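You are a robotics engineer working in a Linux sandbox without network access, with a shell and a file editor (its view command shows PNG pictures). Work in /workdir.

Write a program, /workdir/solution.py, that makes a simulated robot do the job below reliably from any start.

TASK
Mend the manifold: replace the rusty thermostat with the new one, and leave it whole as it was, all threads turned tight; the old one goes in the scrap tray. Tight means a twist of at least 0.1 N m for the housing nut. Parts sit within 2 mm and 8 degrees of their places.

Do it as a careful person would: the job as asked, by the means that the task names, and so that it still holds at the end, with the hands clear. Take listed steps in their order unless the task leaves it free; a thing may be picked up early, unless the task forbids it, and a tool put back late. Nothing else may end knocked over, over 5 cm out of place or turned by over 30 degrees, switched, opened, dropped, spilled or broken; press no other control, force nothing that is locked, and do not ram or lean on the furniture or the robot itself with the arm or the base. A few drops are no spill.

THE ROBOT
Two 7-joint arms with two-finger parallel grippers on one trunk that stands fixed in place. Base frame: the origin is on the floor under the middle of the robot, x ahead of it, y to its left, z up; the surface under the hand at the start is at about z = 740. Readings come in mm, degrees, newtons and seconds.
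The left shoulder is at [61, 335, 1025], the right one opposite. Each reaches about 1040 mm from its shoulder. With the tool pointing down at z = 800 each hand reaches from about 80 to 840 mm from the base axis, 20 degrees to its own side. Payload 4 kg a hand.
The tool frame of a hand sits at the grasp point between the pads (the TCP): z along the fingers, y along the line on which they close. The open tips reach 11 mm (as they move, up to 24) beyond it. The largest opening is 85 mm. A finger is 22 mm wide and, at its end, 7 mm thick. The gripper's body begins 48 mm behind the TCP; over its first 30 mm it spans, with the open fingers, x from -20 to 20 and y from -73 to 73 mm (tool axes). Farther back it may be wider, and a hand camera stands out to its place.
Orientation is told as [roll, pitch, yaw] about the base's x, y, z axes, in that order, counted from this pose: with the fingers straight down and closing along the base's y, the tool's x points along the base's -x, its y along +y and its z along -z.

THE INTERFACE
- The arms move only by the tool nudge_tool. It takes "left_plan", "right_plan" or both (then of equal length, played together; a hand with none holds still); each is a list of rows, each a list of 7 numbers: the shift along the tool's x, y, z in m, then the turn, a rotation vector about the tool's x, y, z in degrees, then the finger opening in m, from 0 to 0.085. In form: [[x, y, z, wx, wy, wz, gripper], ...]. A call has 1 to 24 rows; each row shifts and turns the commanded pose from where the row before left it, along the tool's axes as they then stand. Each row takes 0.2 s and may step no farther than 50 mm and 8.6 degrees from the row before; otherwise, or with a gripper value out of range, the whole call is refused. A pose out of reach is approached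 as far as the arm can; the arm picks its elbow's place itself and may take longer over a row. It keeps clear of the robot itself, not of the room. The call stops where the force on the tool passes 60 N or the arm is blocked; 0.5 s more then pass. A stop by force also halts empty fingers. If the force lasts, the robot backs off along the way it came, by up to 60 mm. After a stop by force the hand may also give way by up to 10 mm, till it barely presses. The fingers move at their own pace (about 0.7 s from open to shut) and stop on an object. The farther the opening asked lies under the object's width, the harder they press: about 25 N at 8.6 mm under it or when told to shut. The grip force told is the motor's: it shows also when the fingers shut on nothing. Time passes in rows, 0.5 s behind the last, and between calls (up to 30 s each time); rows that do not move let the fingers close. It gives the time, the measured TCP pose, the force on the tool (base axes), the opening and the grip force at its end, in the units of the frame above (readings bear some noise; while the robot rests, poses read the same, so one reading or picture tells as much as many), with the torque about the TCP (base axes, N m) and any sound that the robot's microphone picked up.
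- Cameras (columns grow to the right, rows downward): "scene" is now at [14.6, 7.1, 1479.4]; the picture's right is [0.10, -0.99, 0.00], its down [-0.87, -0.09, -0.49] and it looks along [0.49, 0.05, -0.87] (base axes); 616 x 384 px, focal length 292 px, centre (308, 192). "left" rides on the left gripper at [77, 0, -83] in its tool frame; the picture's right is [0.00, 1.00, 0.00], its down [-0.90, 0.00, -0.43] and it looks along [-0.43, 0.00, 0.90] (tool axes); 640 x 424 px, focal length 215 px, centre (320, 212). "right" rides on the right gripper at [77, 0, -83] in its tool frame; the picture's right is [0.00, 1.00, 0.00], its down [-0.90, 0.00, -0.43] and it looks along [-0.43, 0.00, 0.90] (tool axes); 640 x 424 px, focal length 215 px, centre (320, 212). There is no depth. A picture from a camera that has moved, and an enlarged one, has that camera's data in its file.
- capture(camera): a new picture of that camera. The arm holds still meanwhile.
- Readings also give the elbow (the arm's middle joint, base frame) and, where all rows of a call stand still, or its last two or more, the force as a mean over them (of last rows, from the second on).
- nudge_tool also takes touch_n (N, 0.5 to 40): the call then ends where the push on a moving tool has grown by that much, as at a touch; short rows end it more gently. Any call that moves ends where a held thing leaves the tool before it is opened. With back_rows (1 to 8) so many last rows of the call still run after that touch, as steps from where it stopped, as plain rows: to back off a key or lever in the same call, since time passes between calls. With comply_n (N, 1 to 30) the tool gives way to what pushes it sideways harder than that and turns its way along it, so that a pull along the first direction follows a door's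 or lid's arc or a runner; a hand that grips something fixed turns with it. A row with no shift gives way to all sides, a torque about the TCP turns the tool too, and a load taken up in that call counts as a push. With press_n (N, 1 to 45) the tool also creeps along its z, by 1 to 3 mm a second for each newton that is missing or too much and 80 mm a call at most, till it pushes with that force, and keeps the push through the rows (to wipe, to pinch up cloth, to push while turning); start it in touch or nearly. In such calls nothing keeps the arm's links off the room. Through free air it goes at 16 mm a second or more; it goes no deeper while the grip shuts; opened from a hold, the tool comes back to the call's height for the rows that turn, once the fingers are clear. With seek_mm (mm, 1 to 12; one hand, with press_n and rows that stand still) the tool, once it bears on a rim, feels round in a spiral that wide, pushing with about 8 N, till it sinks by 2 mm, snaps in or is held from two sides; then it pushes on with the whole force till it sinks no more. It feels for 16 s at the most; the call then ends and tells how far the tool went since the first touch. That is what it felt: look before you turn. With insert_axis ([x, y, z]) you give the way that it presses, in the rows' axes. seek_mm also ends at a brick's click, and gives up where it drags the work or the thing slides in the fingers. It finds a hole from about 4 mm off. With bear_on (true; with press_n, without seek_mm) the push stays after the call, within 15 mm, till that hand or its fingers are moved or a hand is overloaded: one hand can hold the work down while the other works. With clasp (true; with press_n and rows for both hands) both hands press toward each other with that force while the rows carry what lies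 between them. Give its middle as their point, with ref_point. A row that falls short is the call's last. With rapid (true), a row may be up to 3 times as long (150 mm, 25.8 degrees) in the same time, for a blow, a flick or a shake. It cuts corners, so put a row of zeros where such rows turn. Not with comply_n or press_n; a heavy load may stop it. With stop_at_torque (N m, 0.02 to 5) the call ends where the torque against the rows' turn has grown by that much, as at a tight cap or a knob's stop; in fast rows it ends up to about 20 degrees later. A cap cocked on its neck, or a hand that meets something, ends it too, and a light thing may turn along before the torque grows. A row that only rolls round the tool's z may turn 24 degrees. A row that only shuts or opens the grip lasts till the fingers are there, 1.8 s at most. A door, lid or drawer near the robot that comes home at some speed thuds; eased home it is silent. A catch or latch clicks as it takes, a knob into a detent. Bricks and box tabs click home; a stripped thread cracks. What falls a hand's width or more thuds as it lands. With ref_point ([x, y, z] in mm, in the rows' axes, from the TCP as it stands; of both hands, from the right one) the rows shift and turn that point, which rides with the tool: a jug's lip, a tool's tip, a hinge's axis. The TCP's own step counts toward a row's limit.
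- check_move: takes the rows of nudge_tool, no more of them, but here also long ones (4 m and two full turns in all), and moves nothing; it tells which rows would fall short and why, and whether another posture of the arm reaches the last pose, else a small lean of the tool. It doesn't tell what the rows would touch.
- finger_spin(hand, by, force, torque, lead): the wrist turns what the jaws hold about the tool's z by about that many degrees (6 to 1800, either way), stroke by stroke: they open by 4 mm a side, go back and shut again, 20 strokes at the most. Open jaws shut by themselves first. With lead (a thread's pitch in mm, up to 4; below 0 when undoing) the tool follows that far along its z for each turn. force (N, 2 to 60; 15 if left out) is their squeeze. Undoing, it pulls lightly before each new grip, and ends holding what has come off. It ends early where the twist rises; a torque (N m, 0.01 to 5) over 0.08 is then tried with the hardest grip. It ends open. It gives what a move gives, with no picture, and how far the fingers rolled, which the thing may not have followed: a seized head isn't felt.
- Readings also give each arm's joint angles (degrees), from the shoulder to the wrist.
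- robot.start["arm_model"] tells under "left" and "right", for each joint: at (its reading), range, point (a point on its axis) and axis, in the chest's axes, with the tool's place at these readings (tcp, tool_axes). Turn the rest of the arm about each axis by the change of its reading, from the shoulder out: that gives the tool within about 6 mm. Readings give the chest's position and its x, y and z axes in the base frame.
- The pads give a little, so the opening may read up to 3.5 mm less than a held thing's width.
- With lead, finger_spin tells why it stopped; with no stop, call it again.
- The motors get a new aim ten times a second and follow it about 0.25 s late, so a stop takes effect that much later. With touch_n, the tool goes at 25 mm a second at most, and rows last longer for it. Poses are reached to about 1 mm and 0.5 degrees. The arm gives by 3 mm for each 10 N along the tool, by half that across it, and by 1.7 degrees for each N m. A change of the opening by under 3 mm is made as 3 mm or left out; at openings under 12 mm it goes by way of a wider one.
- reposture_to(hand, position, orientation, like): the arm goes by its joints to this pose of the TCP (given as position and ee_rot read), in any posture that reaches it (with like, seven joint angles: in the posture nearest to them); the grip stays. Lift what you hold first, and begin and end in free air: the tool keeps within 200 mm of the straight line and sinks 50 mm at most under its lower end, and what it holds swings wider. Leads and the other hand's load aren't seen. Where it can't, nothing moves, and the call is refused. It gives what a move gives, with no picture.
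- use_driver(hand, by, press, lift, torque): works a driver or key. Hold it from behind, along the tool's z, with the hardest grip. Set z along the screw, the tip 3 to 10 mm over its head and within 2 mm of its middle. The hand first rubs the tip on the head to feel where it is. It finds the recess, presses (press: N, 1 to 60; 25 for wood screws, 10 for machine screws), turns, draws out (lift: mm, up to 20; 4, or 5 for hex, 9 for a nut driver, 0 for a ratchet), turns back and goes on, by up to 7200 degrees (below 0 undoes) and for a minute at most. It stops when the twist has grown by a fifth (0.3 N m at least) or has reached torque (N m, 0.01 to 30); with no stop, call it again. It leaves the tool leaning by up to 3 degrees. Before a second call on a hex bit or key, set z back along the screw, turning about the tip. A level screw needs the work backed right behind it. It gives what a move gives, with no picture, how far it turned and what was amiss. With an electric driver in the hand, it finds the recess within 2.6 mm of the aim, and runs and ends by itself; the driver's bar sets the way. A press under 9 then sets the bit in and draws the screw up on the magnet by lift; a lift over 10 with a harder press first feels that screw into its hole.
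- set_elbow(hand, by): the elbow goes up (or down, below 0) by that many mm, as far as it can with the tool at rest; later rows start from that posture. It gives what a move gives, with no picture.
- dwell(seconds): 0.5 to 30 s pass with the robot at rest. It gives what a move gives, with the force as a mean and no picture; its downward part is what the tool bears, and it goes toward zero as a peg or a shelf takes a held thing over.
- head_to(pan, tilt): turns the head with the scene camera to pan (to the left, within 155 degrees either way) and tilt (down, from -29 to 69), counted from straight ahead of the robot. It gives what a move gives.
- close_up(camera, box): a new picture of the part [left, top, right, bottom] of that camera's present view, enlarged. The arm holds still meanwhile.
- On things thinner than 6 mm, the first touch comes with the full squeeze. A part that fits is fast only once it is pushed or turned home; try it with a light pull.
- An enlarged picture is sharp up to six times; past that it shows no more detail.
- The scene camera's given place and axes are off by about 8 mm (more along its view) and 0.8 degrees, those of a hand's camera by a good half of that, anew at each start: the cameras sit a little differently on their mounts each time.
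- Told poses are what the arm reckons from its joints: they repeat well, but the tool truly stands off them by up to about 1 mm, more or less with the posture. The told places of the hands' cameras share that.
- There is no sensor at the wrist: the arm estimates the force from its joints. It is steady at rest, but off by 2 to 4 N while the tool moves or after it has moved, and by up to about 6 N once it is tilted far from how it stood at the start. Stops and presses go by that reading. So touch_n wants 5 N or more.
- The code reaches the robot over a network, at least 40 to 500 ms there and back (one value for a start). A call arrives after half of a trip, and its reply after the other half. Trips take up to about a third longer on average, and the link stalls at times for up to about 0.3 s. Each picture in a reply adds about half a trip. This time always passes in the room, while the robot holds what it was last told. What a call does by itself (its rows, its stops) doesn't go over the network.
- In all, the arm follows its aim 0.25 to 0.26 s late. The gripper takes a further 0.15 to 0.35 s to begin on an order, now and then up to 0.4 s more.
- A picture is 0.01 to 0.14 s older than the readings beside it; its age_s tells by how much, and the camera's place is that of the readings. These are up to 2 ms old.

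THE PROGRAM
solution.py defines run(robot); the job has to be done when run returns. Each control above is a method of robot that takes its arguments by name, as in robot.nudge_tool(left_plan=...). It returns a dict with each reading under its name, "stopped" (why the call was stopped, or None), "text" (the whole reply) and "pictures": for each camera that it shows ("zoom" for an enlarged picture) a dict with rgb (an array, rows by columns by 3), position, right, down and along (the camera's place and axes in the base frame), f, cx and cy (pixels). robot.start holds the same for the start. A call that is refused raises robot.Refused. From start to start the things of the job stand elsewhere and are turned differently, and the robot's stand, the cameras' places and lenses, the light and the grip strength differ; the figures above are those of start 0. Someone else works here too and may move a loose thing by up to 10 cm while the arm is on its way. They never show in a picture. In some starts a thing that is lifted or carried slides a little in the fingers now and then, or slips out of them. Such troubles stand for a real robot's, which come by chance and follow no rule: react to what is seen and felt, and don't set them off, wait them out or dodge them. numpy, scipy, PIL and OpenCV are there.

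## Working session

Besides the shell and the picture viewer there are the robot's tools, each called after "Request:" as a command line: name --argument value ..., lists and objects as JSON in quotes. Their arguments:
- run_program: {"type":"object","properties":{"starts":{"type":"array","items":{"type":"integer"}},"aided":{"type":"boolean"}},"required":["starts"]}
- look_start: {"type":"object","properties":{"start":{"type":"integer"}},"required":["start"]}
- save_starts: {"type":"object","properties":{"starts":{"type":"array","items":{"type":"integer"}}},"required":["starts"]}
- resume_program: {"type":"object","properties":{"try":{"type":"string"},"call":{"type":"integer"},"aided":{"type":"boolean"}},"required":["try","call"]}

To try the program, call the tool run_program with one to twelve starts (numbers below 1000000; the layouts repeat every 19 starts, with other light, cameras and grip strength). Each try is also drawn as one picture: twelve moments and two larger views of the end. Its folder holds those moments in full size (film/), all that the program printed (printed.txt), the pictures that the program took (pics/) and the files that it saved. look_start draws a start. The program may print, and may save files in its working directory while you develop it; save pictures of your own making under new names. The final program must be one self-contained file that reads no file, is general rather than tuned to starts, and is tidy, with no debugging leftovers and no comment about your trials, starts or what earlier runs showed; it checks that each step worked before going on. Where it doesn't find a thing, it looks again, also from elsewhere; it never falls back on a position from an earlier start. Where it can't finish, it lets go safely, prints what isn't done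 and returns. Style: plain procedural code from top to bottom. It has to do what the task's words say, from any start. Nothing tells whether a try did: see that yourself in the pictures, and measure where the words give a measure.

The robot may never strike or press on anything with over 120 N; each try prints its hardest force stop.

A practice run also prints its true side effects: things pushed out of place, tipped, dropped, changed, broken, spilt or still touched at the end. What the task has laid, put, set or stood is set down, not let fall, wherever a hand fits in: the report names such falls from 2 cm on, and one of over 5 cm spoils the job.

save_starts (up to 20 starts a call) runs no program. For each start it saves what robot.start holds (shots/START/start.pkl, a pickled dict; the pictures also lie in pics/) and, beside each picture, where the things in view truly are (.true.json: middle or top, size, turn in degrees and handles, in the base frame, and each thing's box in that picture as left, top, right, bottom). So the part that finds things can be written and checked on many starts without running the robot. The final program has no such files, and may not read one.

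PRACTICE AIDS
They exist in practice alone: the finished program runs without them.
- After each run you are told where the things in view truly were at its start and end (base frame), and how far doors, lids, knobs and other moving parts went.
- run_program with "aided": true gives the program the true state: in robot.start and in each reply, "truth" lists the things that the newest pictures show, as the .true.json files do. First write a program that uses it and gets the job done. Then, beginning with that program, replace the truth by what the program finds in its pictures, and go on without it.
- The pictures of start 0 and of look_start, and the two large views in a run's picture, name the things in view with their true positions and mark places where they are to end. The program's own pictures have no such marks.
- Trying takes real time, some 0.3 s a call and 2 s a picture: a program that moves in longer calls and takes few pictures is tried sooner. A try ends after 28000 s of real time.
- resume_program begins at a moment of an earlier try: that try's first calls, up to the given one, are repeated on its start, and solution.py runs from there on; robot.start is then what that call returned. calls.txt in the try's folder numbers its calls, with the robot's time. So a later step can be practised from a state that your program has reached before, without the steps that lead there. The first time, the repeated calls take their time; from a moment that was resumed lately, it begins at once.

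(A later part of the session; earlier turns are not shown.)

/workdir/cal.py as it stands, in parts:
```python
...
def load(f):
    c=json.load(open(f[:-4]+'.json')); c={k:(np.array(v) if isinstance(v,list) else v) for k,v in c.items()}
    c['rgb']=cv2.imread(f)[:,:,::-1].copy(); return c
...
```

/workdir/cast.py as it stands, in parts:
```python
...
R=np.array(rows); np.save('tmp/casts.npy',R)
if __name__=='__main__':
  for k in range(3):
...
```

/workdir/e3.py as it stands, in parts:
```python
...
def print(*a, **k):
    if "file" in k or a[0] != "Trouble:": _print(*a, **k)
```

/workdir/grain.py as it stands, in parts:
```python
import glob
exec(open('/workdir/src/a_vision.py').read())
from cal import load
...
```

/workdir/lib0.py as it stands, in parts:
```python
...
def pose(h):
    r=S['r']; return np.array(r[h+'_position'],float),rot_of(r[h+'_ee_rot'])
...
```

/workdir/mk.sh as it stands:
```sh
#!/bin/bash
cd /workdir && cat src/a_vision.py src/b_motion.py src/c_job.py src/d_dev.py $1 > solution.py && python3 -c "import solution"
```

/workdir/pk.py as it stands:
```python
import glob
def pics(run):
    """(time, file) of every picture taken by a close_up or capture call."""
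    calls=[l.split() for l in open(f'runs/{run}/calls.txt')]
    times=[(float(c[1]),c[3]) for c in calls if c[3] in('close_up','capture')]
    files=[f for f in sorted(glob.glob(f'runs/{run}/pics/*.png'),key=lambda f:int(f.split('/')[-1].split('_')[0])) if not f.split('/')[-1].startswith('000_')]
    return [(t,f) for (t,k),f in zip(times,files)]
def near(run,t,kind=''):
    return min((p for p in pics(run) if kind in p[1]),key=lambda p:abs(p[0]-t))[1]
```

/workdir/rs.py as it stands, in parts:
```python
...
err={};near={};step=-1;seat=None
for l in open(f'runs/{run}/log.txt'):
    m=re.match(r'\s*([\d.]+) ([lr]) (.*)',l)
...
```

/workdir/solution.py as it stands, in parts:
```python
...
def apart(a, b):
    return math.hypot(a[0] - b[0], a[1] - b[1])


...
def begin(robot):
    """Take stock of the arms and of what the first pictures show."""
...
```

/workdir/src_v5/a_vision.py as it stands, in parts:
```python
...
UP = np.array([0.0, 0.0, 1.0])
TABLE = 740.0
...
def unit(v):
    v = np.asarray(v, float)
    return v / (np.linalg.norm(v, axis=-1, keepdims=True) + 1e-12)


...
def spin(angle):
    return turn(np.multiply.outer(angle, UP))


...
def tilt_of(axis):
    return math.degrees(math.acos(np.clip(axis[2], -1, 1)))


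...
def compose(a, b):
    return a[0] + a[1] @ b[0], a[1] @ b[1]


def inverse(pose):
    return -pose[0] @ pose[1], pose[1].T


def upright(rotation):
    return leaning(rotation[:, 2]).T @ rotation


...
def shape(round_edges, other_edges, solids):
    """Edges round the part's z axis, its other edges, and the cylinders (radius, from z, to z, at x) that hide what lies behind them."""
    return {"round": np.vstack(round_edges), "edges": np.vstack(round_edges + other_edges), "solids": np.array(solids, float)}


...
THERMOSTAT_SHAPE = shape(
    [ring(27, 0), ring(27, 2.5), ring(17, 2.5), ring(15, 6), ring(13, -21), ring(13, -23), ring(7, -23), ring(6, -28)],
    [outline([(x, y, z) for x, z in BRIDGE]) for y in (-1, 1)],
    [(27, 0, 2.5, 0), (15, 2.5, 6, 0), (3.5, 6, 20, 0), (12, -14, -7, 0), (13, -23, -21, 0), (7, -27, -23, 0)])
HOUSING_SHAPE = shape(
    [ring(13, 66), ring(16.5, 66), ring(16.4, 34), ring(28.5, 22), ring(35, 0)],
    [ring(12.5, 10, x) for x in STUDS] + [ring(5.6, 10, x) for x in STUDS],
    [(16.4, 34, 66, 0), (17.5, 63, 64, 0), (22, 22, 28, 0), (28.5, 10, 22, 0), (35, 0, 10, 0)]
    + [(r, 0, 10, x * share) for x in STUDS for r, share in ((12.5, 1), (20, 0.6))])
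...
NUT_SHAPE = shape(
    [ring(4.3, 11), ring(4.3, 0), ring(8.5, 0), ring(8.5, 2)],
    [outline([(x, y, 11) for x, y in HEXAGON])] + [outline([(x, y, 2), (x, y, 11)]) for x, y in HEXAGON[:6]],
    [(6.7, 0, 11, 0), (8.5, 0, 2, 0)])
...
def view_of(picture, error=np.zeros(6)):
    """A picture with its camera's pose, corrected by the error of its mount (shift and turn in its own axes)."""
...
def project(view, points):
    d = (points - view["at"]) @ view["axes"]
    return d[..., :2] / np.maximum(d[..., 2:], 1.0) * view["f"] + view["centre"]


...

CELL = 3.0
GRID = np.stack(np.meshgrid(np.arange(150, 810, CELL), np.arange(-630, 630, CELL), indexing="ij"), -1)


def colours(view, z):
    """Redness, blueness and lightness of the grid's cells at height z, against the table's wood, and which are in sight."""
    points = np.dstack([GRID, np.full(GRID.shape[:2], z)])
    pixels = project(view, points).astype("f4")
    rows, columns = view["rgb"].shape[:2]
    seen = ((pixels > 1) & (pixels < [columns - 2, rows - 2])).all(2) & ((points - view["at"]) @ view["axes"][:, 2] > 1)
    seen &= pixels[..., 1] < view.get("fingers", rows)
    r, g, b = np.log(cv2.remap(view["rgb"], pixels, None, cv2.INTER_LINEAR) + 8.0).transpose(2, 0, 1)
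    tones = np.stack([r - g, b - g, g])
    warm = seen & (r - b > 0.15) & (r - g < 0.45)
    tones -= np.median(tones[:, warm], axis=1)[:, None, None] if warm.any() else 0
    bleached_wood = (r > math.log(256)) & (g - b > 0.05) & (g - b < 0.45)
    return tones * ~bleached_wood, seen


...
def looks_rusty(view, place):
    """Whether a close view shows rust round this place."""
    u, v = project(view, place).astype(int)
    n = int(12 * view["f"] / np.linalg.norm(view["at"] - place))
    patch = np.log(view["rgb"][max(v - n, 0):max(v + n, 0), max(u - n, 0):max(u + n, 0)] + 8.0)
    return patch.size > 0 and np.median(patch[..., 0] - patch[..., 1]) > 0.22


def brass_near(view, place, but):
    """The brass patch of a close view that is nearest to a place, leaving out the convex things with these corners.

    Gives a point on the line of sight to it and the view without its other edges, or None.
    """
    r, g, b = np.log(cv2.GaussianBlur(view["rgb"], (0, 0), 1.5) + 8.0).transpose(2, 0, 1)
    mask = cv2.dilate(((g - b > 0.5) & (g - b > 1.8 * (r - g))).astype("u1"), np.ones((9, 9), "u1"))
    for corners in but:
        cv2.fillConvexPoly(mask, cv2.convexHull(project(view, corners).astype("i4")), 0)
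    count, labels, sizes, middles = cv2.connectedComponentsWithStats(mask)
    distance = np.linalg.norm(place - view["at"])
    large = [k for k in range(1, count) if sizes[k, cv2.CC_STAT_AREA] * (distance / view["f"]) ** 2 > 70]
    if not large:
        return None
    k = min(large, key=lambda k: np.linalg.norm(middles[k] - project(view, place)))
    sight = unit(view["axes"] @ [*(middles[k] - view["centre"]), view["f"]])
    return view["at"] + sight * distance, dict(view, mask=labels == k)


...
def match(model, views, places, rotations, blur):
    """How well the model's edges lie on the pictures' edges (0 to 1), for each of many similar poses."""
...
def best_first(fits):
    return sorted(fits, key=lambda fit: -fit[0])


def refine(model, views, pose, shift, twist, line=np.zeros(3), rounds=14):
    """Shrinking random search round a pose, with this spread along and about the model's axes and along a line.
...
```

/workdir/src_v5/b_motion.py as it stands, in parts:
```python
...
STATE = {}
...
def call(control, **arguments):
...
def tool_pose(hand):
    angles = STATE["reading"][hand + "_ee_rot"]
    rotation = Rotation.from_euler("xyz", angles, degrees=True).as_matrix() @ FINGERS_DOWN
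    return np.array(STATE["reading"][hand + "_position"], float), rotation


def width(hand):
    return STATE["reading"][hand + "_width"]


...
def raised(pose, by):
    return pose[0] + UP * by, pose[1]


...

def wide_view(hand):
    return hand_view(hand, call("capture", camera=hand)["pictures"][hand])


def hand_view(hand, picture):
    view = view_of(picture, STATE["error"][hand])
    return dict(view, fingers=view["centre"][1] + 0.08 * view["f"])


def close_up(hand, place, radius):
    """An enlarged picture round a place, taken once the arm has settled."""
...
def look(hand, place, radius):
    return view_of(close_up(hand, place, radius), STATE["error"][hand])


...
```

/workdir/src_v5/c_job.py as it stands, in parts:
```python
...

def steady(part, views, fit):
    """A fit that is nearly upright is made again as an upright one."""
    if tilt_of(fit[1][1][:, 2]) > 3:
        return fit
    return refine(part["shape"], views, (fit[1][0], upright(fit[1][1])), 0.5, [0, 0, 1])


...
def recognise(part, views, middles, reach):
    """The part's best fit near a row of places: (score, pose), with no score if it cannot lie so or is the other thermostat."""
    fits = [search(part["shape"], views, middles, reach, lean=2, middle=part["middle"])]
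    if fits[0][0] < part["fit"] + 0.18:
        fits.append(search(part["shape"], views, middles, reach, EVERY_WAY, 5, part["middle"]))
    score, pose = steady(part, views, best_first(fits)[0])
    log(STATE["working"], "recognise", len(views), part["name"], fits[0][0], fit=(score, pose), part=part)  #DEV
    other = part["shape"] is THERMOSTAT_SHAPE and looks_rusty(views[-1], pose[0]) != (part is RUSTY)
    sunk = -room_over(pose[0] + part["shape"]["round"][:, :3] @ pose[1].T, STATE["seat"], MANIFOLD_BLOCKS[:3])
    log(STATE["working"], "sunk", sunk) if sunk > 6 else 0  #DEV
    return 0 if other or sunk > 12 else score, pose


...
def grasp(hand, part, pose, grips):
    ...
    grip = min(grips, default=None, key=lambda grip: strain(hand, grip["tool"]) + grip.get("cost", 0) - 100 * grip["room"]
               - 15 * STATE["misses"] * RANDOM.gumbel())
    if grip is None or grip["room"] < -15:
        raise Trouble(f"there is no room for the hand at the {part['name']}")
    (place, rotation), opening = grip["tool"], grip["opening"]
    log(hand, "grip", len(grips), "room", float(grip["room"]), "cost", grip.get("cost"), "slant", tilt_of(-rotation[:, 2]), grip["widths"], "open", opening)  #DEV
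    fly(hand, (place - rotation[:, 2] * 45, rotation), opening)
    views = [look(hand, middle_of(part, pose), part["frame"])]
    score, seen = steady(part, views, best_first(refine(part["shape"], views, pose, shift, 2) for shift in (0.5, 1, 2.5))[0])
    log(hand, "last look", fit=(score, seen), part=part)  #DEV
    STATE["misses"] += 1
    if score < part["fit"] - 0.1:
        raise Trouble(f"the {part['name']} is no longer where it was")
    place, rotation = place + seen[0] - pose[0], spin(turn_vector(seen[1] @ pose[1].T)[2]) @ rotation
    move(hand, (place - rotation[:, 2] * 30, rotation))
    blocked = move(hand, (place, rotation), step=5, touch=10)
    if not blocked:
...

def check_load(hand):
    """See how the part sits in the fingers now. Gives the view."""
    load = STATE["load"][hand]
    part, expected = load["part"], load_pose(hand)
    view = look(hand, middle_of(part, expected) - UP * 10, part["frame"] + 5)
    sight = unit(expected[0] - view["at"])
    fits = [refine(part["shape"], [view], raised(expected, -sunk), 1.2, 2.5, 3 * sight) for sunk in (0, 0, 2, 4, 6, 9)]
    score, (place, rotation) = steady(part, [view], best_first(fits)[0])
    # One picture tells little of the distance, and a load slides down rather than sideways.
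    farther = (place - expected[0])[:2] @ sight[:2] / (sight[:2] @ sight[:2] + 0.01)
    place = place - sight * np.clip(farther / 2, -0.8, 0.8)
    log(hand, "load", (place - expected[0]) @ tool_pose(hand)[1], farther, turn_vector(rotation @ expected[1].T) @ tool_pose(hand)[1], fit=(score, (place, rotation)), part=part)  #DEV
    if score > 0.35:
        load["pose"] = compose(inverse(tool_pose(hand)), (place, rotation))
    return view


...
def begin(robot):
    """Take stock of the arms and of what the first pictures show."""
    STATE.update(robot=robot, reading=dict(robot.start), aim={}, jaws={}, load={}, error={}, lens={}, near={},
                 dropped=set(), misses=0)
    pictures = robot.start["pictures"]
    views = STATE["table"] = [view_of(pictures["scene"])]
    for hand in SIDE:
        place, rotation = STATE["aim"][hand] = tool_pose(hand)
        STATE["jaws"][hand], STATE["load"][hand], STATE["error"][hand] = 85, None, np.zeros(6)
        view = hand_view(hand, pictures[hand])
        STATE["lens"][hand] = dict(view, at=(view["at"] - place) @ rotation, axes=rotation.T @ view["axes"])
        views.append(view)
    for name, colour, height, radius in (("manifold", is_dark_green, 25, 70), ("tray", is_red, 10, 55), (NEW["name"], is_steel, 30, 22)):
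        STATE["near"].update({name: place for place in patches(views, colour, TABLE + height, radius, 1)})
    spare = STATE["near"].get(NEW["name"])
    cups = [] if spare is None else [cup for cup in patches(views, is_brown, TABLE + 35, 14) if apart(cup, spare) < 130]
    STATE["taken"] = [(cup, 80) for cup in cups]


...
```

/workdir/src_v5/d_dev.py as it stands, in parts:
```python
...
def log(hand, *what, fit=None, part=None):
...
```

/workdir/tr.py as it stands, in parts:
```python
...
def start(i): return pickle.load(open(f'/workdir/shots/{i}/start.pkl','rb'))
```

```bash
cd /workdir && cat > loads.py <<'EOF'
import glob,re,json
exec(open('/workdir/src/a_vision.py').read())
from pk import pics
np.set_printoptions(precision=2,suppress=True,linewidth=200)
LENS=np.array([[0,1,0],[-0.9,0,-0.43],[-0.43,0,0.9]]).T
def loads(runs):
  for d in runs:
    P=[p for p in pics(d.split('/')[1]) if 'zoom' in p[1]]; err={}
    for l in open(d+'/log.txt'):
        m=re.match(r'\s*[\d.]+ ([lr]) calibrated \[(.*?)\]',l)
        if m: err[m[1]]=np.array(m[2].split(),float)
        m=re.match(r'\s*([\d.]+) ([lr]) load \[(.*?)\] (\S+) \[(.*?)\] score (\S+) at \[(.*?)\] tilt (\S+) yaw (\S+) .*off \[(.*?)\] tilt (\S+).*\| w (\S+)',l)
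        if not m or m[2] not in err: continue
        f=min(P,key=lambda p:abs(p[0]-float(m[1])))[1]; j=json.load(open(f.replace('.png','.json')))
        R=np.stack([j['right'],j['down'],j['along']],1)@np.linalg.inv(LENS); u,_,vt=np.linalg.svd(R); R=u@vt
        A=lambda s:np.array(s.split(),float)
        yield dict(run=d,t=float(m[1]),file=f,err=err[m[2]],R=R,delta=A(m[3]),farther=float(m[4]),rot=A(m[5]),score=float(m[6]),p=A(m[7]),tilt=float(m[8]),yaw=float(m[9]),off=A(m[10])@R,ttilt=float(m[11]),w=float(m[12]))
RUNS=sorted(glob.glob('runs/02[3459]_*')+glob.glob('runs/031_*'))
if __name__=='__main__':
  E=list(loads(RUNS))
  for name,lo,hi in (('nut',12.3,13.3),('thermo',9,12.29),('housing',30,36),('other',13.31,29.9),('flange',45,60)):
    e=[x for x in E if lo<=x['w']<=hi]
    print(name,len(e),'farther',np.percentile([x['farther'] for x in e],[0,5,25,50,75,95,100]),'off x',np.percentile([x['off'][0] for x in e],[0,5,50,95,100]))
    for x in e:
        if abs(x['farther'])>3.5 or abs(x['off'][0])>2.5 or abs(x['off'][2])>3: print('   ',x['run'][5:],x['t'],'far',x['farther'],'delta',x['delta'],'off',x['off'],'true delta',x['delta']-x['off'],'rot',x['rot'],'sc',x['score'],'tilt',x['tilt'],x['ttilt'])
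EOF
python3 loads.py
```

```text
nut 185 farther [-4.47 -1.88 -0.52  0.34  1.3   3.79  8.88] off x [-4.85 -2.45  0.05  1.08  1.74]
    023_start18 246.2 far 4.34 delta [-2.2   1.09  0.51] off [ 1.   -1.25  0.52] true delta [-3.2   2.34 -0.01] rot [ 0.  -0.1 -1. ] sc 0.71 tilt 0.0 0.0
    023_start7 874.6 far 5.96 delta [-3.09 -0.15  3.42] off [-2.08 -1.28  2.9 ] true delta [-1.01  1.13  0.52] rot [ 0.02 -3.94  1.65] sc 0.75 tilt 3.9 0.0
    023_start7 888.0 far 1.9 delta [-0.66 -0.06  0.64] off [-2.58 -0.48  3.44] true delta [ 1.92  0.42 -2.8 ] rot [ 0.15 -0.06 -1.81] sc 0.73 tilt 0.0 4.0
    023_start7 901.3 far 1.03 delta [-0.26  0.1  -0.31] off [-2.54 -0.95  3.34] true delta [ 2.28  1.05 -3.65] rot [-0.23 -0.2   1.69] sc 0.75 tilt 0.0 4.0
    024_start17 539.8 far -4.47 delta [-0.97 -1.46 -0.75] off [ 0.59 -0.7   1.95] true delta [-1.56 -0.76 -2.7 ] rot [-4.92  3.11  2.43] sc 0.72 tilt 30.7 31.0
    025_start18 259.4 far 4.95 delta [-2.56  0.35  0.87] off [ 0.77 -1.42  0.67] true delta [-3.33  1.77  0.2 ] rot [-0.1   0.   -0.67] sc 0.75 tilt 0.0 1.0
    029_start39 476.6 far 5.48 delta [-2.8  -1.06  6.66] off [-2.79 -0.89  3.78] true delta [-0.01 -0.17  2.88] rot [-0.06 -3.69 -0.28] sc 0.75 tilt 3.4 0.0
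    029_start42 483.2 far 4.46 delta [-2.14  0.18  2.24] off [-1.3  -1.18  0.13] true delta [-0.84  1.36  2.11] rot [ 0.1   0.   -0.04] sc 0.69 tilt 0.0 1.0
    029_start45 946.0 far 7.89 delta [-4.16 -0.77  3.97] off [-4.15 -0.93  4.46] true delta [-0.01  0.16 -0.49] rot [-0.05 -4.06 -0.62] sc 0.74 tilt 4.2 0.0
    029_start45 959.7 far 0.4 delta [-0.18 -0.01  0.99] off [-4.55 -0.73  5.76] true delta [ 4.37  0.72 -4.77] rot [-0.25  0.16  0.31] sc 0.76 tilt 0.0 4.0
    029_start45 972.9 far 1.55 delta [-0.43  0.25 -0.38] off [-3.97 -0.9   3.96] true delta [ 3.54  1.15 -4.34] rot [-0.11  0.1   0.13] sc 0.75 tilt 0.0 4.0
    029_start47 503.4 far -3.55 delta [ 1.65 -0.67  0.95] off [ 0.83  0.19 -0.42] true delta [ 0.82 -0.86  1.37] rot [-0.1  -0.   -0.54] sc 0.73 tilt 0.0 0.0
    031_start50 801.6 far 8.88 delta [-4.62 -0.04  5.69] off [-4.64 -1.05  5.26] true delta [0.02 1.01 0.43] rot [ 0.2  -0.1   0.96] sc 0.66 tilt 0.0 1.0
    031_start50 818.1 far 0.64 delta [-0.13 -0.66 -0.34] off [-4.85 -0.99  4.74] true delta [ 4.72  0.33 -5.08] rot [ 0.78 -4.5   0.42] sc 0.74 tilt 4.9 0.0
    031_start50 834.2 far 0.96 delta [-0.24  0.35 -0.52] off [-4.49 -0.99  4.6 ] true delta [ 4.25  1.34 -5.12] rot [ 0.16 -0.01  0.47] sc 0.73 tilt 0.0 5.0
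    031_start63 751.6 far 6.64 delta [-3.38 -1.31  4.07] off [-3.17  0.75  3.67] true delta [-0.21 -2.06  0.4 ] rot [ 0.28 -4.14  0.41] sc 0.77 tilt 4.0 0.0
    031_start66 432.8 far 4.7 delta [-2.34  0.31  1.11] off [-0.1   0.56  0.61] true delta [-2.24 -0.25  0.5 ] rot [-2.77 -0.9  -1.65] sc 0.71 tilt 3.0 0.0
    031_start69 427.8 far 3.89 delta [-1.95  0.25 -0.82] off [-1.53 -0.24  0.37] true delta [-0.42  0.49 -1.19] rot [-0.    0.   -0.15] sc 0.75 tilt 0.0 0.0
thermo 88 farther [-2.12 -1.44 -0.53  0.11  0.59  2.21  4.19] off x [-1.79 -1.11 -0.04  1.08  1.51]
    029_start3 595.8 far 4.19 delta [-2.01 -1.36 -0.26] off [-0.31 -0.5  -0.18] true delta [-1.7  -0.86 -0.08] rot [0.11 0.04 1.08] sc 0.58 tilt 0.0 1.0
housing 91 farther [-5.4  -1.21 -0.33  0.24  0.97  1.79  3.97] off x [-1.91 -1.44 -0.05  1.69  4.01]
    024_start5 545.5 far 1.79 delta [-0.58 -0.72 16.41] off [ 3.04  0.55 -5.67] true delta [-3.62 -1.27 22.08] rot [ 2.36 -2.85  0.37] sc 0.39 tilt 3.6 0.0
    025_start14 569.5 far 0.27 delta [-0.07  0.1  13.32] off [ 4.01  1.17 -8.44] true delta [-4.08 -1.07 21.76] rot [-0.   -6.18  2.57] sc 0.32 tilt 6.2 0.0
    025_start14 578.8 far 1.38 delta [-0.36  0.17 13.81] off [ 3.28 -1.05 -7.55] true delta [-3.64  1.22 21.36] rot [-3.43 -5.23  1.94] sc 0.36 tilt 6.3 0.0
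    025_start18 709.4 far 1.78 delta [-0.54  0.59 -0.33] off [ 2.56 -0.   -0.14] true delta [-3.1   0.59 -0.19] rot [ 0.   -0.4   0.32] sc 0.59 tilt 0.0 0.0
    025_start3 574.2 far -5.4 delta [0.73 0.43 0.59] off [ 0.93 -0.23 -0.05] true delta [-0.2   0.66  0.64] rot [ 0.05 -0.    0.34] sc 0.33 tilt 0.0 3.0
    031_start107 707.9 far 0.09 delta [ 0.08 -0.24 15.18] off [ 1.67  0.73 -5.3 ] true delta [-1.59 -0.97 20.48] rot [ 0.18 -6.18 -1.31] sc 0.35 tilt 6.4 1.0
    031_start107 719.5 far 3.97 delta [-1.56 -1.12 14.03] off [ 0.    0.5  -0.89] true delta [-1.56 -1.62 14.92] rot [ 0.93 -3.45  2.06] sc 0.74 tilt 3.3 3.0
other 7 farther [-1.98 -1.83 -0.84  0.08  0.99  3.8   4.89] off x [-0.94 -0.8   0.66  1.77  1.81]
    025_start6 315.9 far 4.89 delta [ 1.83 -0.11  0.75] off [1.81 0.33 0.12] true delta [ 0.02 -0.44  0.63] rot [0.2  1.46 0.92] sc 0.77 tilt 38.5 38.0
flange 55 farther [-12.57  -6.31  -1.     0.94   2.73   6.68   7.02] off x [-2.26 -1.72 -0.4   0.59  1.86]
    023_start0 631.9 far -6.1 delta [-2.29 -0.12 -0.1 ] off [-1.54 -0.06  0.33] true delta [-0.75 -0.06 -0.43] rot [2.17 0.35 1.43] sc 0.75 tilt 59.5 60.0
    023_start0 675.2 far 6.56 delta [-1.22 -1.13 -0.66] off [-0.11 -0.63 -0.53] true delta [-1.11 -0.5  -0.13] rot [ 0.45 -0.03 -0.62] sc 0.81 tilt 0.0 0.0
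    023_start18 650.8 far 5.68 delta [-1.25  0.3  -0.92] off [ 0.11  1.26 -0.31] true delta [-1.36 -0.96 -0.61] rot [-0.16 -0.06 -0.08] sc 0.87 tilt 0.0 0.0
    023_start9 700.9 far 5.88 delta [-0.9   0.48 -0.84] off [ 0.14  0.82 -0.9 ] true delta [-1.04 -0.34  0.06] rot [-0.23 -0.02  0.38] sc 0.82 tilt 0.0 1.0
    024_start18 656.8 far -3.64 delta [0.45 0.96 1.91] off [-1.01  1.95  0.17] true delta [ 1.46 -0.99  1.74] rot [ 2.31  2.63 -0.95] sc 0.76 tilt 56.4 56.0
    024_start18 770.5 far 4.35 delta [-1.1  -0.07 -0.67] off [-0.51  2.16 -0.7 ] true delta [-0.59 -2.23  0.03] rot [-2.29 -0.13  2.51] sc 0.67 tilt 0.0 2.0
    025_start17 1150.7 far 6.96 delta [-1.06  0.83 -1.63] off [-0.71  0.78 -0.97] true delta [-0.35  0.05 -0.66] rot [ 0.26 -0.14 -0.13] sc 0.86 tilt 0.0 1.0
    025_start17 1416.3 far -12.57 delta [-2.45  0.43 -2.25] off [-1.35  0.26 -0.54] true delta [-1.1   0.17 -1.71] rot [5.88 0.35 2.04] sc 0.66 tilt 59.8 60.0
    025_start17 1460.7 far 6.95 delta [-0.7   0.57 -2.3 ] off [-1.48  1.02 -0.46] true delta [ 0.78 -0.45 -1.84] rot [ 1.18  0.07 -1.62] sc 0.68 tilt 0.0 1.0
    025_start2 954.0 far 5.62 delta [-1.53 -0.3   0.07] off [-0.53  0.4   0.17] true delta [-1.  -0.7 -0.1] rot [-0.    0.06 -0.56] sc 0.84 tilt 0.0 1.0
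    025_start3 936.6 far -5.94 delta [-1.98 -1.01  0.08] off [-2.1  -0.71 -0.34] true delta [ 0.12 -0.3   0.42] rot [ 3.68 -0.11  1.35] sc 0.67 tilt 60.3 61.0
    025_start3 980.1 far 6.2 delta [-0.66 -0.08 -1.43] off [-1.68 -0.62 -1.62] true delta [1.02 0.54 0.19] rot [ 0.41 -0.28 -0.54] sc 0.78 tilt 0.0 0.0
    025_start4 825.1 far -6.79 delta [-2.27  1.58  0.18] off [-2.26  0.36 -0.22] true delta [-0.01  1.22  0.4 ] rot [1.85 0.23 0.18] sc 0.59 tilt 60.4 60.0
    025_start4 876.5 far 7.02 delta [-1.62  1.37 -0.66] off [-1.38  1.02 -1.14] true delta [-0.24  0.35  0.48] rot [ 1.05  0.02 -1.32] sc 0.72 tilt 0.0 1.0
    029_start38 694.6 far -4.41 delta [ 2.4  -0.92  0.42] off [-0.42 -0.54  0.79] true delta [ 2.82 -0.38 -0.37] rot [-0.12  0.04  0.48] sc 0.68 tilt 139.9 140.0
    029_start38 742.9 far -8.61 delta [-2.34  0.93 -0.58] off [-1.49  0.03 -0.34] true delta [-0.85  0.9  -0.24] rot [-1.82  0.7  -0.16] sc 0.73 tilt 59.9 60.0
    029_start38 792.3 far 4.14 delta [-0.97  2.09 -1.39] off [-1.05  0.16 -1.6 ] true delta [0.08 1.93 0.21] rot [ 0.45 -0.16 -0.7 ] sc 0.83 tilt 0.0 0.0
    031_start65 719.4 far 5.67 delta [-1.16 -0.34 -0.62] off [-0.16 -1.33 -0.34] true delta [-1.    0.99 -0.28] rot [-0.05  0.14  0.07] sc 0.8 tilt 0.0 1.0
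```

```bash
cd /workdir && cat > loadfit.py <<'EOF'
from loads import *
from cal import load
import sys,pickle
from multiprocessing import Pool
def tips_beyond(opening): return 24.2 - 13.2 * (opening / 85) ** 3
def steady(model, views, fit):
    if tilt_of(fit[1][1][:, 2]) > 3: return fit
    return refine(model, views, (fit[1][0], upright(fit[1][1])), 0.5, [0, 0, 1])
def case(x):
    pic=load(x['file']); view=view_of(pic,x['err']); R=x['R']
    tcp=np.array(pic['position'])-R@[77,0,-83]
    model,mid=(NUT_SHAPE,5.5) if 12.3<=x['w']<=13.3 else (HOUSING_SHAPE,33) if x['w']>30 else (THERMOSTAT_SHAPE,-4)
    exp=(x['p']-R@x['delta'], spin(x['yaw']-(R@x['rot'])[2]))
    true=x['p']-R@x['off']
    return view,R,tcp,model,exp,true
def past(model,pose,R,tcp,w,m):
    pts=(pose[0]+model['edges'][:,:3]@pose[1].T-tcp)@R
    x,y,z=np.moveaxis(pts+np.multiply.outer(np.linspace(0,0.4,21),[77,0,-83]-pts),2,0)
    hid=((np.abs(x)<11)&(np.abs(np.abs(y)-w/2-4)<4+m)&(z<tips_beyond(w))).any(0)
    return dict(model,edges=model['edges'][~hid])
def fit(x):
    view,R,tcp,model,exp,true=case(x); sight=unit(exp[0]-view['at']); out={}
    for name,m in (('old',None),('mask0.5',0.5),('mask1.2',1.2)):
        M=model if m is None else past(model,exp,R,tcp,x['w'],m)
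        res=[]
        for rep in range(2):
            fits=[refine(M,[view],(exp[0]-UP*s,exp[1]),1.2,2.5,3*sight) for s in (0,0,2,4,6,9)]
            sc,(p,r)=steady(M,[view],best_first(fits)[0])
            far=(p-exp[0])[:2]@sight[:2]/(sight[:2]@sight[:2]+0.01)
            p=p-sight*np.clip(far/2,-.8,.8)
            res.append([*((p-true)@R),far,sc,tilt_of(r[:,2]),len(M['edges'])])
        out[name]=res
    return out,(exp[0]-true)@R
if __name__=='__main__':
    E=[x for x in loads(RUNS) if 12.3<=x['w']<=13.3 and x['ttilt']<3 and abs(x['delta'][0]-x['off'][0])<3.5]
    with Pool(2) as p: O=p.map(fit,E)
    pickle.dump((E,O),open('tmp/loadfit.pkl','wb'))
    a=np.array([o[1] for o in O]); print(len(E),'prior',a.mean(0),a.std(0),np.abs(a).max(0))
    for k in O[0][0]:
        a=np.array([r for o in O for r in o[0][k]]); print(k,'mean',a.mean(0),'sd',a.std(0),'max',np.abs(a).max(0),'minscore',a[:,4].min(),'n>2.3',(np.abs(a[:,0])>2.3).sum())
EOF
time OMP_NUM_THREADS=1 python3 loadfit.py
```

```text
176 prior [ 0.23 -0.07 -0.3 ] [0.92 0.82 0.92] [3.33 2.34 4.  ]
old mean [ -0.03  -0.06   0.25   0.56   0.73   0.12 156.  ] sd [0.9  0.74 0.9  1.79 0.03 0.67 0.  ] max [  4.07   2.75   6.49   7.87   0.81   4.98 156.  ] minscore 0.6297389268875122 n>2.3 8
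mask0.5 mean [  0.16  -0.06   0.02   0.15   0.89   0.01 104.01] sd [0.67 0.73 0.58 1.37 0.05 0.18 6.58] max [  1.81   2.77   2.26   4.6    0.97   3.4  114.  ] minscore 0.7053031325340271 n>2.3 0
mask1.2 mean [ 0.17 -0.06 -0.01  0.1   0.91  0.   93.19] sd [0.68 0.73 0.57 1.37 0.04 0.   2.87] max [  1.76   2.81   2.32   4.96   0.97   0.   107.  ] minscore 0.746680736541748 n>2.3 0
real	0m42.804s
user	1m19.307s
sys	0m1.863s
```

```bash
cd /workdir && python3 - <<'EOF'
import re
def sub(f,a,b):
    s=open(f).read(); assert s.count(a)==1,(f,a,s.count(a)); open(f,'w').write(s.replace(a,b))
A,B,C='src/a_vision.py','src/b_motion.py','src/c_job.py'
sub(A,'''def colours(view, z):
    """Redness, blueness and lightness of the grid's cells at height z, against the table's wood, and which are in sight."""
    points = np.dstack([GRID, np.full(GRID.shape[:2], z)])
    pixels = project(view, points).astype("f4")
    rows, columns = view["rgb"].shape[:2]
    seen = ((pixels > 1) & (pixels < [columns - 2, rows - 2])).all(2) & ((points - view["at"]) @ view["axes"][:, 2] > 1)
    seen &= pixels[..., 1] < view.get("fingers", rows)
    r, g, b = np.log(cv2.remap(view["rgb"], pixels, None, cv2.INTER_LINEAR) + 8.0).transpose(2, 0, 1)
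    tones = np.stack([r - g, b - g, g])
    warm = seen & (r - b > 0.15) & (r - g < 0.45)
    tones -= np.median(tones[:, warm], axis=1)[:, None, None] if warm.any() else 0
    bleached_wood = (r > math.log(256)) & (g - b > 0.05) & (g - b < 0.45)
    return tones * ~bleached_wood, seen
''','''def from_above(view, z):
    """What the view shows in the grid's cells at height z, and which of them are in sight."""
    points = np.dstack([GRID, np.full(GRID.shape[:2], z)])
    pixels = project(view, points).astype("f4")
    rows, columns = view["rgb"].shape[:2]
    seen = ((pixels > 1) & (pixels < [columns - 2, rows - 2])).all(2) & ((points - view["at"]) @ view["axes"][:, 2] > 1)
    return cv2.remap(view["rgb"], pixels, None, cv2.INTER_LINEAR), seen & (pixels[..., 1] < view.get("fingers", rows))


def with_cast(view):
    """The view with its camera's colour cast, judged by the wood in the middle of the table."""
    rgb, seen = from_above(view, TABLE)
    r, g, b = np.log(rgb[seen & (np.abs(GRID - [450, 0]) < [190, 450]).all(2) & (rgb.max(2) < 250)] + 8.0).T
    return dict(view, cast=np.array([np.median(r - g), 0, np.median(b - g)]) - WOOD if len(g) else np.zeros(3))


def channels(view, rgb):
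    """Logarithms of these pixels' red, green and blue, without the camera's colour cast."""
    return (np.log(rgb + 8.0) - view["cast"]).transpose(2, 0, 1)


def colours(view, z):
    """Redness, blueness and lightness of the grid's cells at height z, against the table's wood, and which are in sight."""
    rgb, seen = from_above(view, z)
    r, g, b = channels(view, rgb)
    tones = np.stack([r - g, b - g, g])
    warm = seen & (r - b > 0.15) & (r - g < 0.45)
    tones -= np.median(tones[:, warm], axis=1)[:, None, None] if warm.any() else 0
    bleached_wood = (rgb[..., 0] > 248) & (g - b > 0.05) & (g - b < 0.45)
    return tones * ~bleached_wood, seen
''')
sub(A,'''CELL = 3.0
''','''WOOD = np.array([0.115, 0.0, -0.215])  # logarithms of the table's red, green and blue, against its green
CELL = 3.0
''')
sub(A,'''    patch = np.log(view["rgb"][max(v - n, 0):max(v + n, 0), max(u - n, 0):max(u + n, 0)] + 8.0)
    return patch.size > 0 and np.median(patch[..., 0] - patch[..., 1]) > 0.22
''','''    r, g, _ = channels(view, view["rgb"][max(v - n, 0):max(v + n, 0), max(u - n, 0):max(u + n, 0)])
    return r.size > 0 and np.median(r - g) > 0.22
''')
sub(A,'''    r, g, b = np.log(cv2.GaussianBlur(view["rgb"], (0, 0), 1.5) + 8.0).transpose(2, 0, 1)
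''','''    r, g, b = channels(view, cv2.GaussianBlur(view["rgb"], (0, 0), 1.5))
''')
sub(B,'''def wide_view(hand):
    return hand_view(hand, call("capture", camera=hand)["pictures"][hand])


def hand_view(hand, picture):
    view = view_of(picture, STATE["error"][hand])
    return dict(view, fingers=view["centre"][1] + 0.08 * view["f"])
''','''def wide_view(hand):
    return dict(STATE["lens"][hand], **view_of(call("capture", camera=hand)["pictures"][hand], STATE["error"][hand]))
''')
sub(B,'''    return view_of(close_up(hand, place, radius), STATE["error"][hand])
''','''    return dict(view_of(close_up(hand, place, radius), STATE["error"][hand]), cast=STATE["lens"][hand]["cast"])
''')
sub(C,'''    views = STATE["table"] = [view_of(pictures["scene"])]
''','''    views = STATE["table"] = [with_cast(view_of(pictures["scene"]))]
''')
sub(C,'''        view = hand_view(hand, pictures[hand])
''','''        view = view_of(pictures[hand])
        view = with_cast(dict(view, fingers=view["centre"][1] + 0.08 * view["f"]))
        log(hand, "cast", view["cast"], views[0]["cast"])  #DEV
''')
sub(C,'''def check_load(hand):
''','''def past_fingers(hand, model, pose):
    """The model without the edges that the fingers hide from the hand's camera, or run close beside."""
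    place, rotation = compose(inverse(tool_pose(hand)), pose)
    points = place + model["edges"][:, :3] @ rotation.T
    x, y, z = np.moveaxis(points + np.multiply.outer(np.linspace(0, 0.4, 21), STATE["lens"][hand]["at"] - points), 2, 0)
    hidden = (np.abs(x) < 11) & (np.abs(np.abs(y) - width(hand) / 2 - 4) < 5) & (z < tips_beyond(width(hand)))
    return dict(model, edges=model["edges"][~hidden.any(0)])


def check_load(hand):
''')
sub(C,'''    fits = [refine(part["shape"], [view], raised(expected, -sunk), 1.2, 2.5, 3 * sight) for sunk in (0, 0, 2, 4, 6, 9)]
    score, (place, rotation) = steady(part, [view], best_first(fits)[0])
''','''    model = past_fingers(hand, part["shape"], expected)
    slides = [sunk for sunk in (0, 0, 2, 4, 6, 9, 14, 20) if sunk < part["size"] + 2]
    fits = [refine(model, [view], raised(expected, -sunk), 1.2, 2.5, 3 * sight) for sunk in slides]
    score, (place, rotation) = steady(model, [view], best_first(fits)[0])
''')
sub(C,'def steady(part, views, fit):','def steady(model, views, fit):')
sub(C,'''    return refine(part["shape"], views, (fit[1][0], upright''','''    return refine(model, views, (fit[1][0], upright''')
sub(C,'steady(part, views, best_first(fits)[0])','steady(part["shape"], views, best_first(fits)[0])')
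sub(C,'steady(part, views, best_first(refine','steady(part["shape"], views, best_first(refine')
EOF
grep -n "hand_view\|steady(" src/*.py; ./mk.sh
cat > loadfit2.py <<'EOF'
from loadfit import *
def fit2(x):
    view,R,tcp,model,exp,true=case(x); sight=unit(exp[0]-view['at']); out={}
    for name,m,seeds in (('old',None,(0,0,2,4,6,9)),('new',1.0,(0,0,2,4,6,9,14,20))):
        M=model if m is None else past(model,exp,R,tcp,x['w'],m)
        fits=[refine(M,[view],(exp[0]-UP*s,exp[1]),1.2,2.5,3*sight) for s in seeds]
        sc,(p,r)=steady(M,[view],best_first(fits)[0])
        far=(p-exp[0])[:2]@sight[:2]/(sight[:2]@sight[:2]+0.01)
        p=p-sight*np.clip(far/2,-.8,.8)
        mid=33 if x['w']>30 else -4
        out[name]=[*((p+(r[:,2]-UP)*mid-true)@R),far,sc,tilt_of(r[:,2])-x['ttilt'],len(M['edges'])]
    return out
if __name__=='__main__':
  E0=list(loads(RUNS))
  for name,lo,hi in (('thermo',9,12.29),('housing',30,36)):
    E=[x for x in E0 if lo<=x['w']<=hi and x['ttilt']<4]
    with Pool(2) as p: O=p.map(fit2,E)
    for k in O[0]:
        a=np.array([o[k] for o in O]); print(name,len(E),k,'mean',a.mean(0),'sd',a.std(0),'max',np.abs(a).max(0),'minscore',a[:,4].min())
    for x,o in zip(E,O):
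        if np.abs(o['new'][:3]).max()>2.5 or np.abs(o['old'][:3]).max()>2.5: print('  ',x['run'],x['t'],np.array(o['old']),np.array(o['new']))
EOF
time OMP_NUM_THREADS=1 python3 loadfit2.py
```

```text
src/c_job.py:60:def steady(model, views, fit):
src/c_job.py:76:    score, pose = steady(part["shape"], views, best_first(fits)[0])
src/c_job.py:256:    score, seen = steady(part["shape"], views, best_first(refine(part["shape"], views, pose, shift, 2) for shift in (0.5, 1, 2.5))[0])
src/c_job.py:293:    score, (place, rotation) = steady(model, [view], best_first(fits)[0])
thermo 88 old mean [ -0.02  -0.03   0.     0.18   0.58  -0.44 393.  ] sd [0.63 0.79 0.62 1.08 0.05 0.56 0.  ] max [  1.79   1.99   1.68   4.13   0.72   2.   393.  ] minscore 0.4602065682411194
thermo 88 new mean [ -0.01  -0.03  -0.03   0.13   0.7   -0.44 318.6 ] sd [0.64 0.79 0.61 1.1  0.07 0.56 5.57] max [  1.8    2.03   1.39   4.18   0.85   2.   331.  ] minscore 0.519744873046875
housing 89 old mean [  0.18   0.1   -0.43   0.15   0.67   0.16 373.  ] sd [1.54 0.69 1.9  1.5  0.09 1.33 0.  ] max [  7.51   3.12  10.89  10.7    0.79   8.03 373.  ] minscore 0.31369614601135254
housing 89 new mean [  0.05   0.1   -0.05   0.16   0.71  -0.11 330.37] sd [1.03 0.67 0.56 1.54 0.05 0.44 9.35] max [  3.8    2.98   1.83  10.77   0.82   3.   336.  ] minscore 0.41629549860954285
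   runs/024_start5 545.5 [  5.21   1.89  -7.75   0.56   0.37   4.47 373.  ] [  2.74   1.87  -0.8    2.28   0.74   0.   329.  ]
   runs/025_start14 569.5 [  6.23  -0.17  -6.72   0.2    0.39   4.81 373.  ] [  3.8   -0.42  -0.38   0.87   0.73   0.   330.  ]
   runs/025_start14 578.8 [  7.51  -3.12 -10.89   1.81   0.32   8.03 373.  ] [  3.31  -2.98   0.21   1.1    0.7    0.   330.  ]
   runs/031_start107 707.9 [  6.31   1.71  -9.31  -2.44   0.31   5.84 373.  ] [  2.97   1.01   0.85  -3.28   0.63  -1.   334.  ]
real	0m43.279s
user	1m17.199s
sys	0m2.153s
```

```bash
cd /workdir && cat > firstlook.py <<'EOF'
import pickle,glob,json,sys
import numpy as np
import solution as S
np.set_printoptions(precision=2,suppress=True,linewidth=200)
S.log=lambda *a,**k:0
class Rb: pass
rows=[]
for d in sorted(glob.glob('shots/*')):
    r=Rb(); r.start=pickle.load(open(d+'/start.pkl','rb')); S.STATE.clear(); S.begin(r)
    T={}
    for c in ('scene','left','right'):
        j=json.load(open(f'{d}/pics/000_{c}.true.json'))
        for t in (j if isinstance(j,list) else j.get('things',[])):
            if 'centre' in t: T[t['name']]=np.array(t['centre'])
    e=[S.apart(S.STATE['near'][k],T[n]) if k in S.STATE['near'] and n in T else -1 for k,n in (('manifold','water manifold'),('tray','scrap tray'),('new thermostat','thermostat'))]
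    cup=min([S.apart(c,T['spare part board']) for c,_ in S.STATE['taken']],default=-1) if 'spare part board' in T else -2
    rows.append([int(d.split('/')[1]),*e,cup])
    if max(e)>30 or min(e)<0 or not 0<=cup<35 or d.endswith('/69'): print(np.array(rows[-1]),[v['cast'] for v in S.STATE['table']])
a=np.array(rows); print(len(a),np.percentile(a[:,1:],[0,50,95,100],axis=0))
EOF
time python3 firstlook.py
```

```text
[1001.      6.18    7.84    7.99   -2.  ] [array([-0.04,  0.  ,  0.01]), array([-0.02,  0.  , -0.02]), array([-0.01,  0.  ,  0.02])]
[1003.      8.5     6.98  276.44   -1.  ] [array([ 0.01,  0.  , -0.02]), array([-0.  ,  0.  , -0.02]), array([0.01, 0.  , 0.03])]
[1014.      2.86    6.21   11.27   -2.  ] [array([ 0.01,  0.  , -0.03]), array([-0.05,  0.  , -0.  ]), array([-0.06,  0.  ,  0.05])]
[1021.     11.62    4.77    9.43   -2.  ] [array([ 0.01,  0.  , -0.02]), array([ 0.04,  0.  , -0.03]), array([-0.02,  0.  ,  0.04])]
[1025.      7.16    9.67   12.04   -2.  ] [array([-0.03,  0.  , -0.01]), array([-0.02,  0.  , -0.01]), array([-0.05,  0.  ,  0.04])]
[1030.      4.29   -1.      4.42    6.24] [array([ 0.01,  0.  , -0.06]), array([-0.01,  0.  , -0.01]), array([-0.01,  0.  , -0.01])]
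[1033.      2.34    0.45    7.12   -2.  ] [array([-0.01,  0.  ,  0.  ]), array([-0.04,  0.  , -0.  ]), array([-0.02,  0.  ,  0.04])]
[1041.     15.11    9.3   276.39   -2.  ] [array([ 0.03,  0.  , -0.05]), array([-0.  ,  0.  , -0.02]), array([-0.03,  0.  ,  0.04])]
[1044.      4.82   11.99    6.08   -2.  ] [array([ 0.03,  0.  , -0.07]), array([ 0.03,  0.  , -0.06]), array([ 0.02,  0.  , -0.01])]
[1045.      8.44    3.09  699.39   -1.  ] [array([ 0.,  0., -0.]), array([-0.03,  0.  , -0.01]), array([-0.02,  0.  ,  0.03])]
[1047.      5.97   10.01   13.96   -2.  ] [array([-0.01,  0.  , -0.04]), array([-0.01,  0.  , -0.  ]), array([ 0.  ,  0.  , -0.01])]
[1048.      4.93    6.06    4.24   -2.  ] [array([-0.02,  0.  ,  0.01]), array([0.  , 0.  , 0.01]), array([-0.07,  0.  ,  0.1 ])]
[1052.      3.27    4.8    15.48   -2.  ] [array([ 0.04,  0.  , -0.03]), array([ 0.01,  0.  , -0.02]), array([ 0.04,  0.  , -0.  ])]
[1060.     14.42    5.16  734.08   -2.  ] [array([-0.07,  0.  ,  0.05]), array([-0.03,  0.  ,  0.02]), array([-0.03,  0.  ,  0.07])]
[1075.      3.76    7.05    3.41   56.81] [array([ 0.02,  0.  , -0.04]), array([ 0.01,  0.  , -0.04]), array([0.02, 0.  , 0.  ])]
[1079.     11.22    5.89  258.46   -1.  ] [array([-0.03,  0.  ,  0.03]), array([-0.06,  0.  ,  0.05]), array([-0.01,  0.  ,  0.04])]
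[1080.      3.98    7.79    3.67   -2.  ] [array([ 0.02,  0.  , -0.07]), array([ 0.02,  0.  , -0.06]), array([-0.03,  0.  ,  0.02])]
[1090.      3.11    1.92    4.29   -2.  ] [array([ 0.04,  0.  , -0.04]), array([ 0.05,  0.  , -0.06]), array([ 0.06,  0.  , -0.03])]
[1096.     11.43    5.13  339.61   -1.  ] [array([-0.03,  0.  , -0.04]), array([-0.  ,  0.  , -0.06]), array([ 0.05,  0.  , -0.08])]
[1098.     15.35    8.11    9.32   -2.  ] [array([-0.  ,  0.  , -0.01]), array([ 0.04,  0.  , -0.03]), array([-0.01,  0.  ,  0.04])]
[1100.      6.76   -1.      9.53   10.19] [array([ 0.02,  0.  , -0.05]), array([ 0.01,  0.  , -0.04]), array([-0.01,  0.  ,  0.02])]
[1113.      9.16    8.03    6.45   38.6 ] [array([ 0.05,  0.  , -0.05]), array([ 0.  ,  0.  , -0.06]), array([ 0.02,  0.  , -0.01])]
[1116.     14.77    5.33    7.19   -2.  ] [array([-0.02,  0.  ,  0.01]), array([-0.01,  0.  ,  0.02]), array([-0.01,  0.  ,  0.07])]
[1117.      6.46    9.43  272.2    -1.  ] [array([-0.  ,  0.  , -0.03]), array([ 0.01,  0.  , -0.05]), array([-0.02,  0.  ,  0.04])]
[1128.      6.13    7.21    8.95   35.05] [array([ 0.07,  0.  , -0.04]), array([ 0.02,  0.  , -0.03]), array([0.01, 0.  , 0.03])]
[1142.     17.58   11.62   13.21   -2.  ] [array([-0.01,  0.  , -0.  ]), array([-0.08,  0.  ,  0.05]), array([-0.02,  0.  ,  0.07])]
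[1147.     12.91    1.95    8.42   36.39] [array([-0.04,  0.  ,  0.01]), array([ 0.02,  0.  , -0.04]), array([-0.02,  0.  ,  0.04])]
[1151.     17.16    1.71   21.67   -1.  ] [array([-0.01,  0.  ,  0.02]), array([-0.01,  0.  , -0.04]), array([ 0.02,  0.  , -0.01])]
[1156.      8.81    7.07    8.31   -2.  ] [array([ 0.01,  0.  , -0.05]), array([ 0.02,  0.  , -0.03]), array([-0.01,  0.  ,  0.03])]
[ 15.    18.77   3.93 279.04  -2.  ] [array([ 0.04,  0.  , -0.03]), array([-0.01,  0.  ,  0.01]), array([-0.04,  0.  ,  0.06])]
[17.    5.45 -1.   11.92  6.26] [array([ 0.  ,  0.  , -0.02]), array([-0.01,  0.  ,  0.02]), array([-0.  ,  0.  ,  0.03])]
[22.    9.29  5.02  4.89 -2.  ] [array([-0.  ,  0.  , -0.02]), array([-0.01,  0.  , -0.01]), array([-0.03,  0.  ,  0.06])]
[26.    7.55  4.36  7.81 35.55] [array([ 0.03,  0.  , -0.04]), array([-0.01,  0.  , -0.02]), array([-0.05,  0.  ,  0.03])]
[32.    4.22  3.68  6.12 -2.  ] [array([-0.02,  0.  ,  0.  ]), array([-0.09,  0.  ,  0.05]), array([-0.03,  0.  ,  0.06])]
[35.    4.78  2.35  8.3  -2.  ] [array([-0.01,  0.  , -0.04]), array([ 0.01,  0.  , -0.03]), array([-0.05,  0.  ,  0.07])]
[ 4.    5.62 -1.    5.81  5.48] [array([ 0.01,  0.  , -0.05]), array([ 0.01,  0.  , -0.06]), array([ 0.01,  0.  , -0.01])]
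[69.    9.79  7.36 12.79  9.54] [array([ 0.02,  0.  , -0.05]), array([ 0.37,  0.  , -0.24]), array([0.  , 0.  , 0.01])]
[ 7.    9.87  7.44  9.67 -2.  ] [array([-0.01,  0.  , -0.01]), array([-0.02,  0.  ,  0.01]), array([-0.03,  0.  ,  0.05])]
198 [[  0.6   -1.     0.21  -2.  ]
 [  7.7    6.44   7.12   5.78]
 [ 17.22  15.29  18.83  27.12]
 [ 22.53  23.7  734.08  56.81]]
real	1m54.851s
user	1m29.979s
sys	0m23.202s
```

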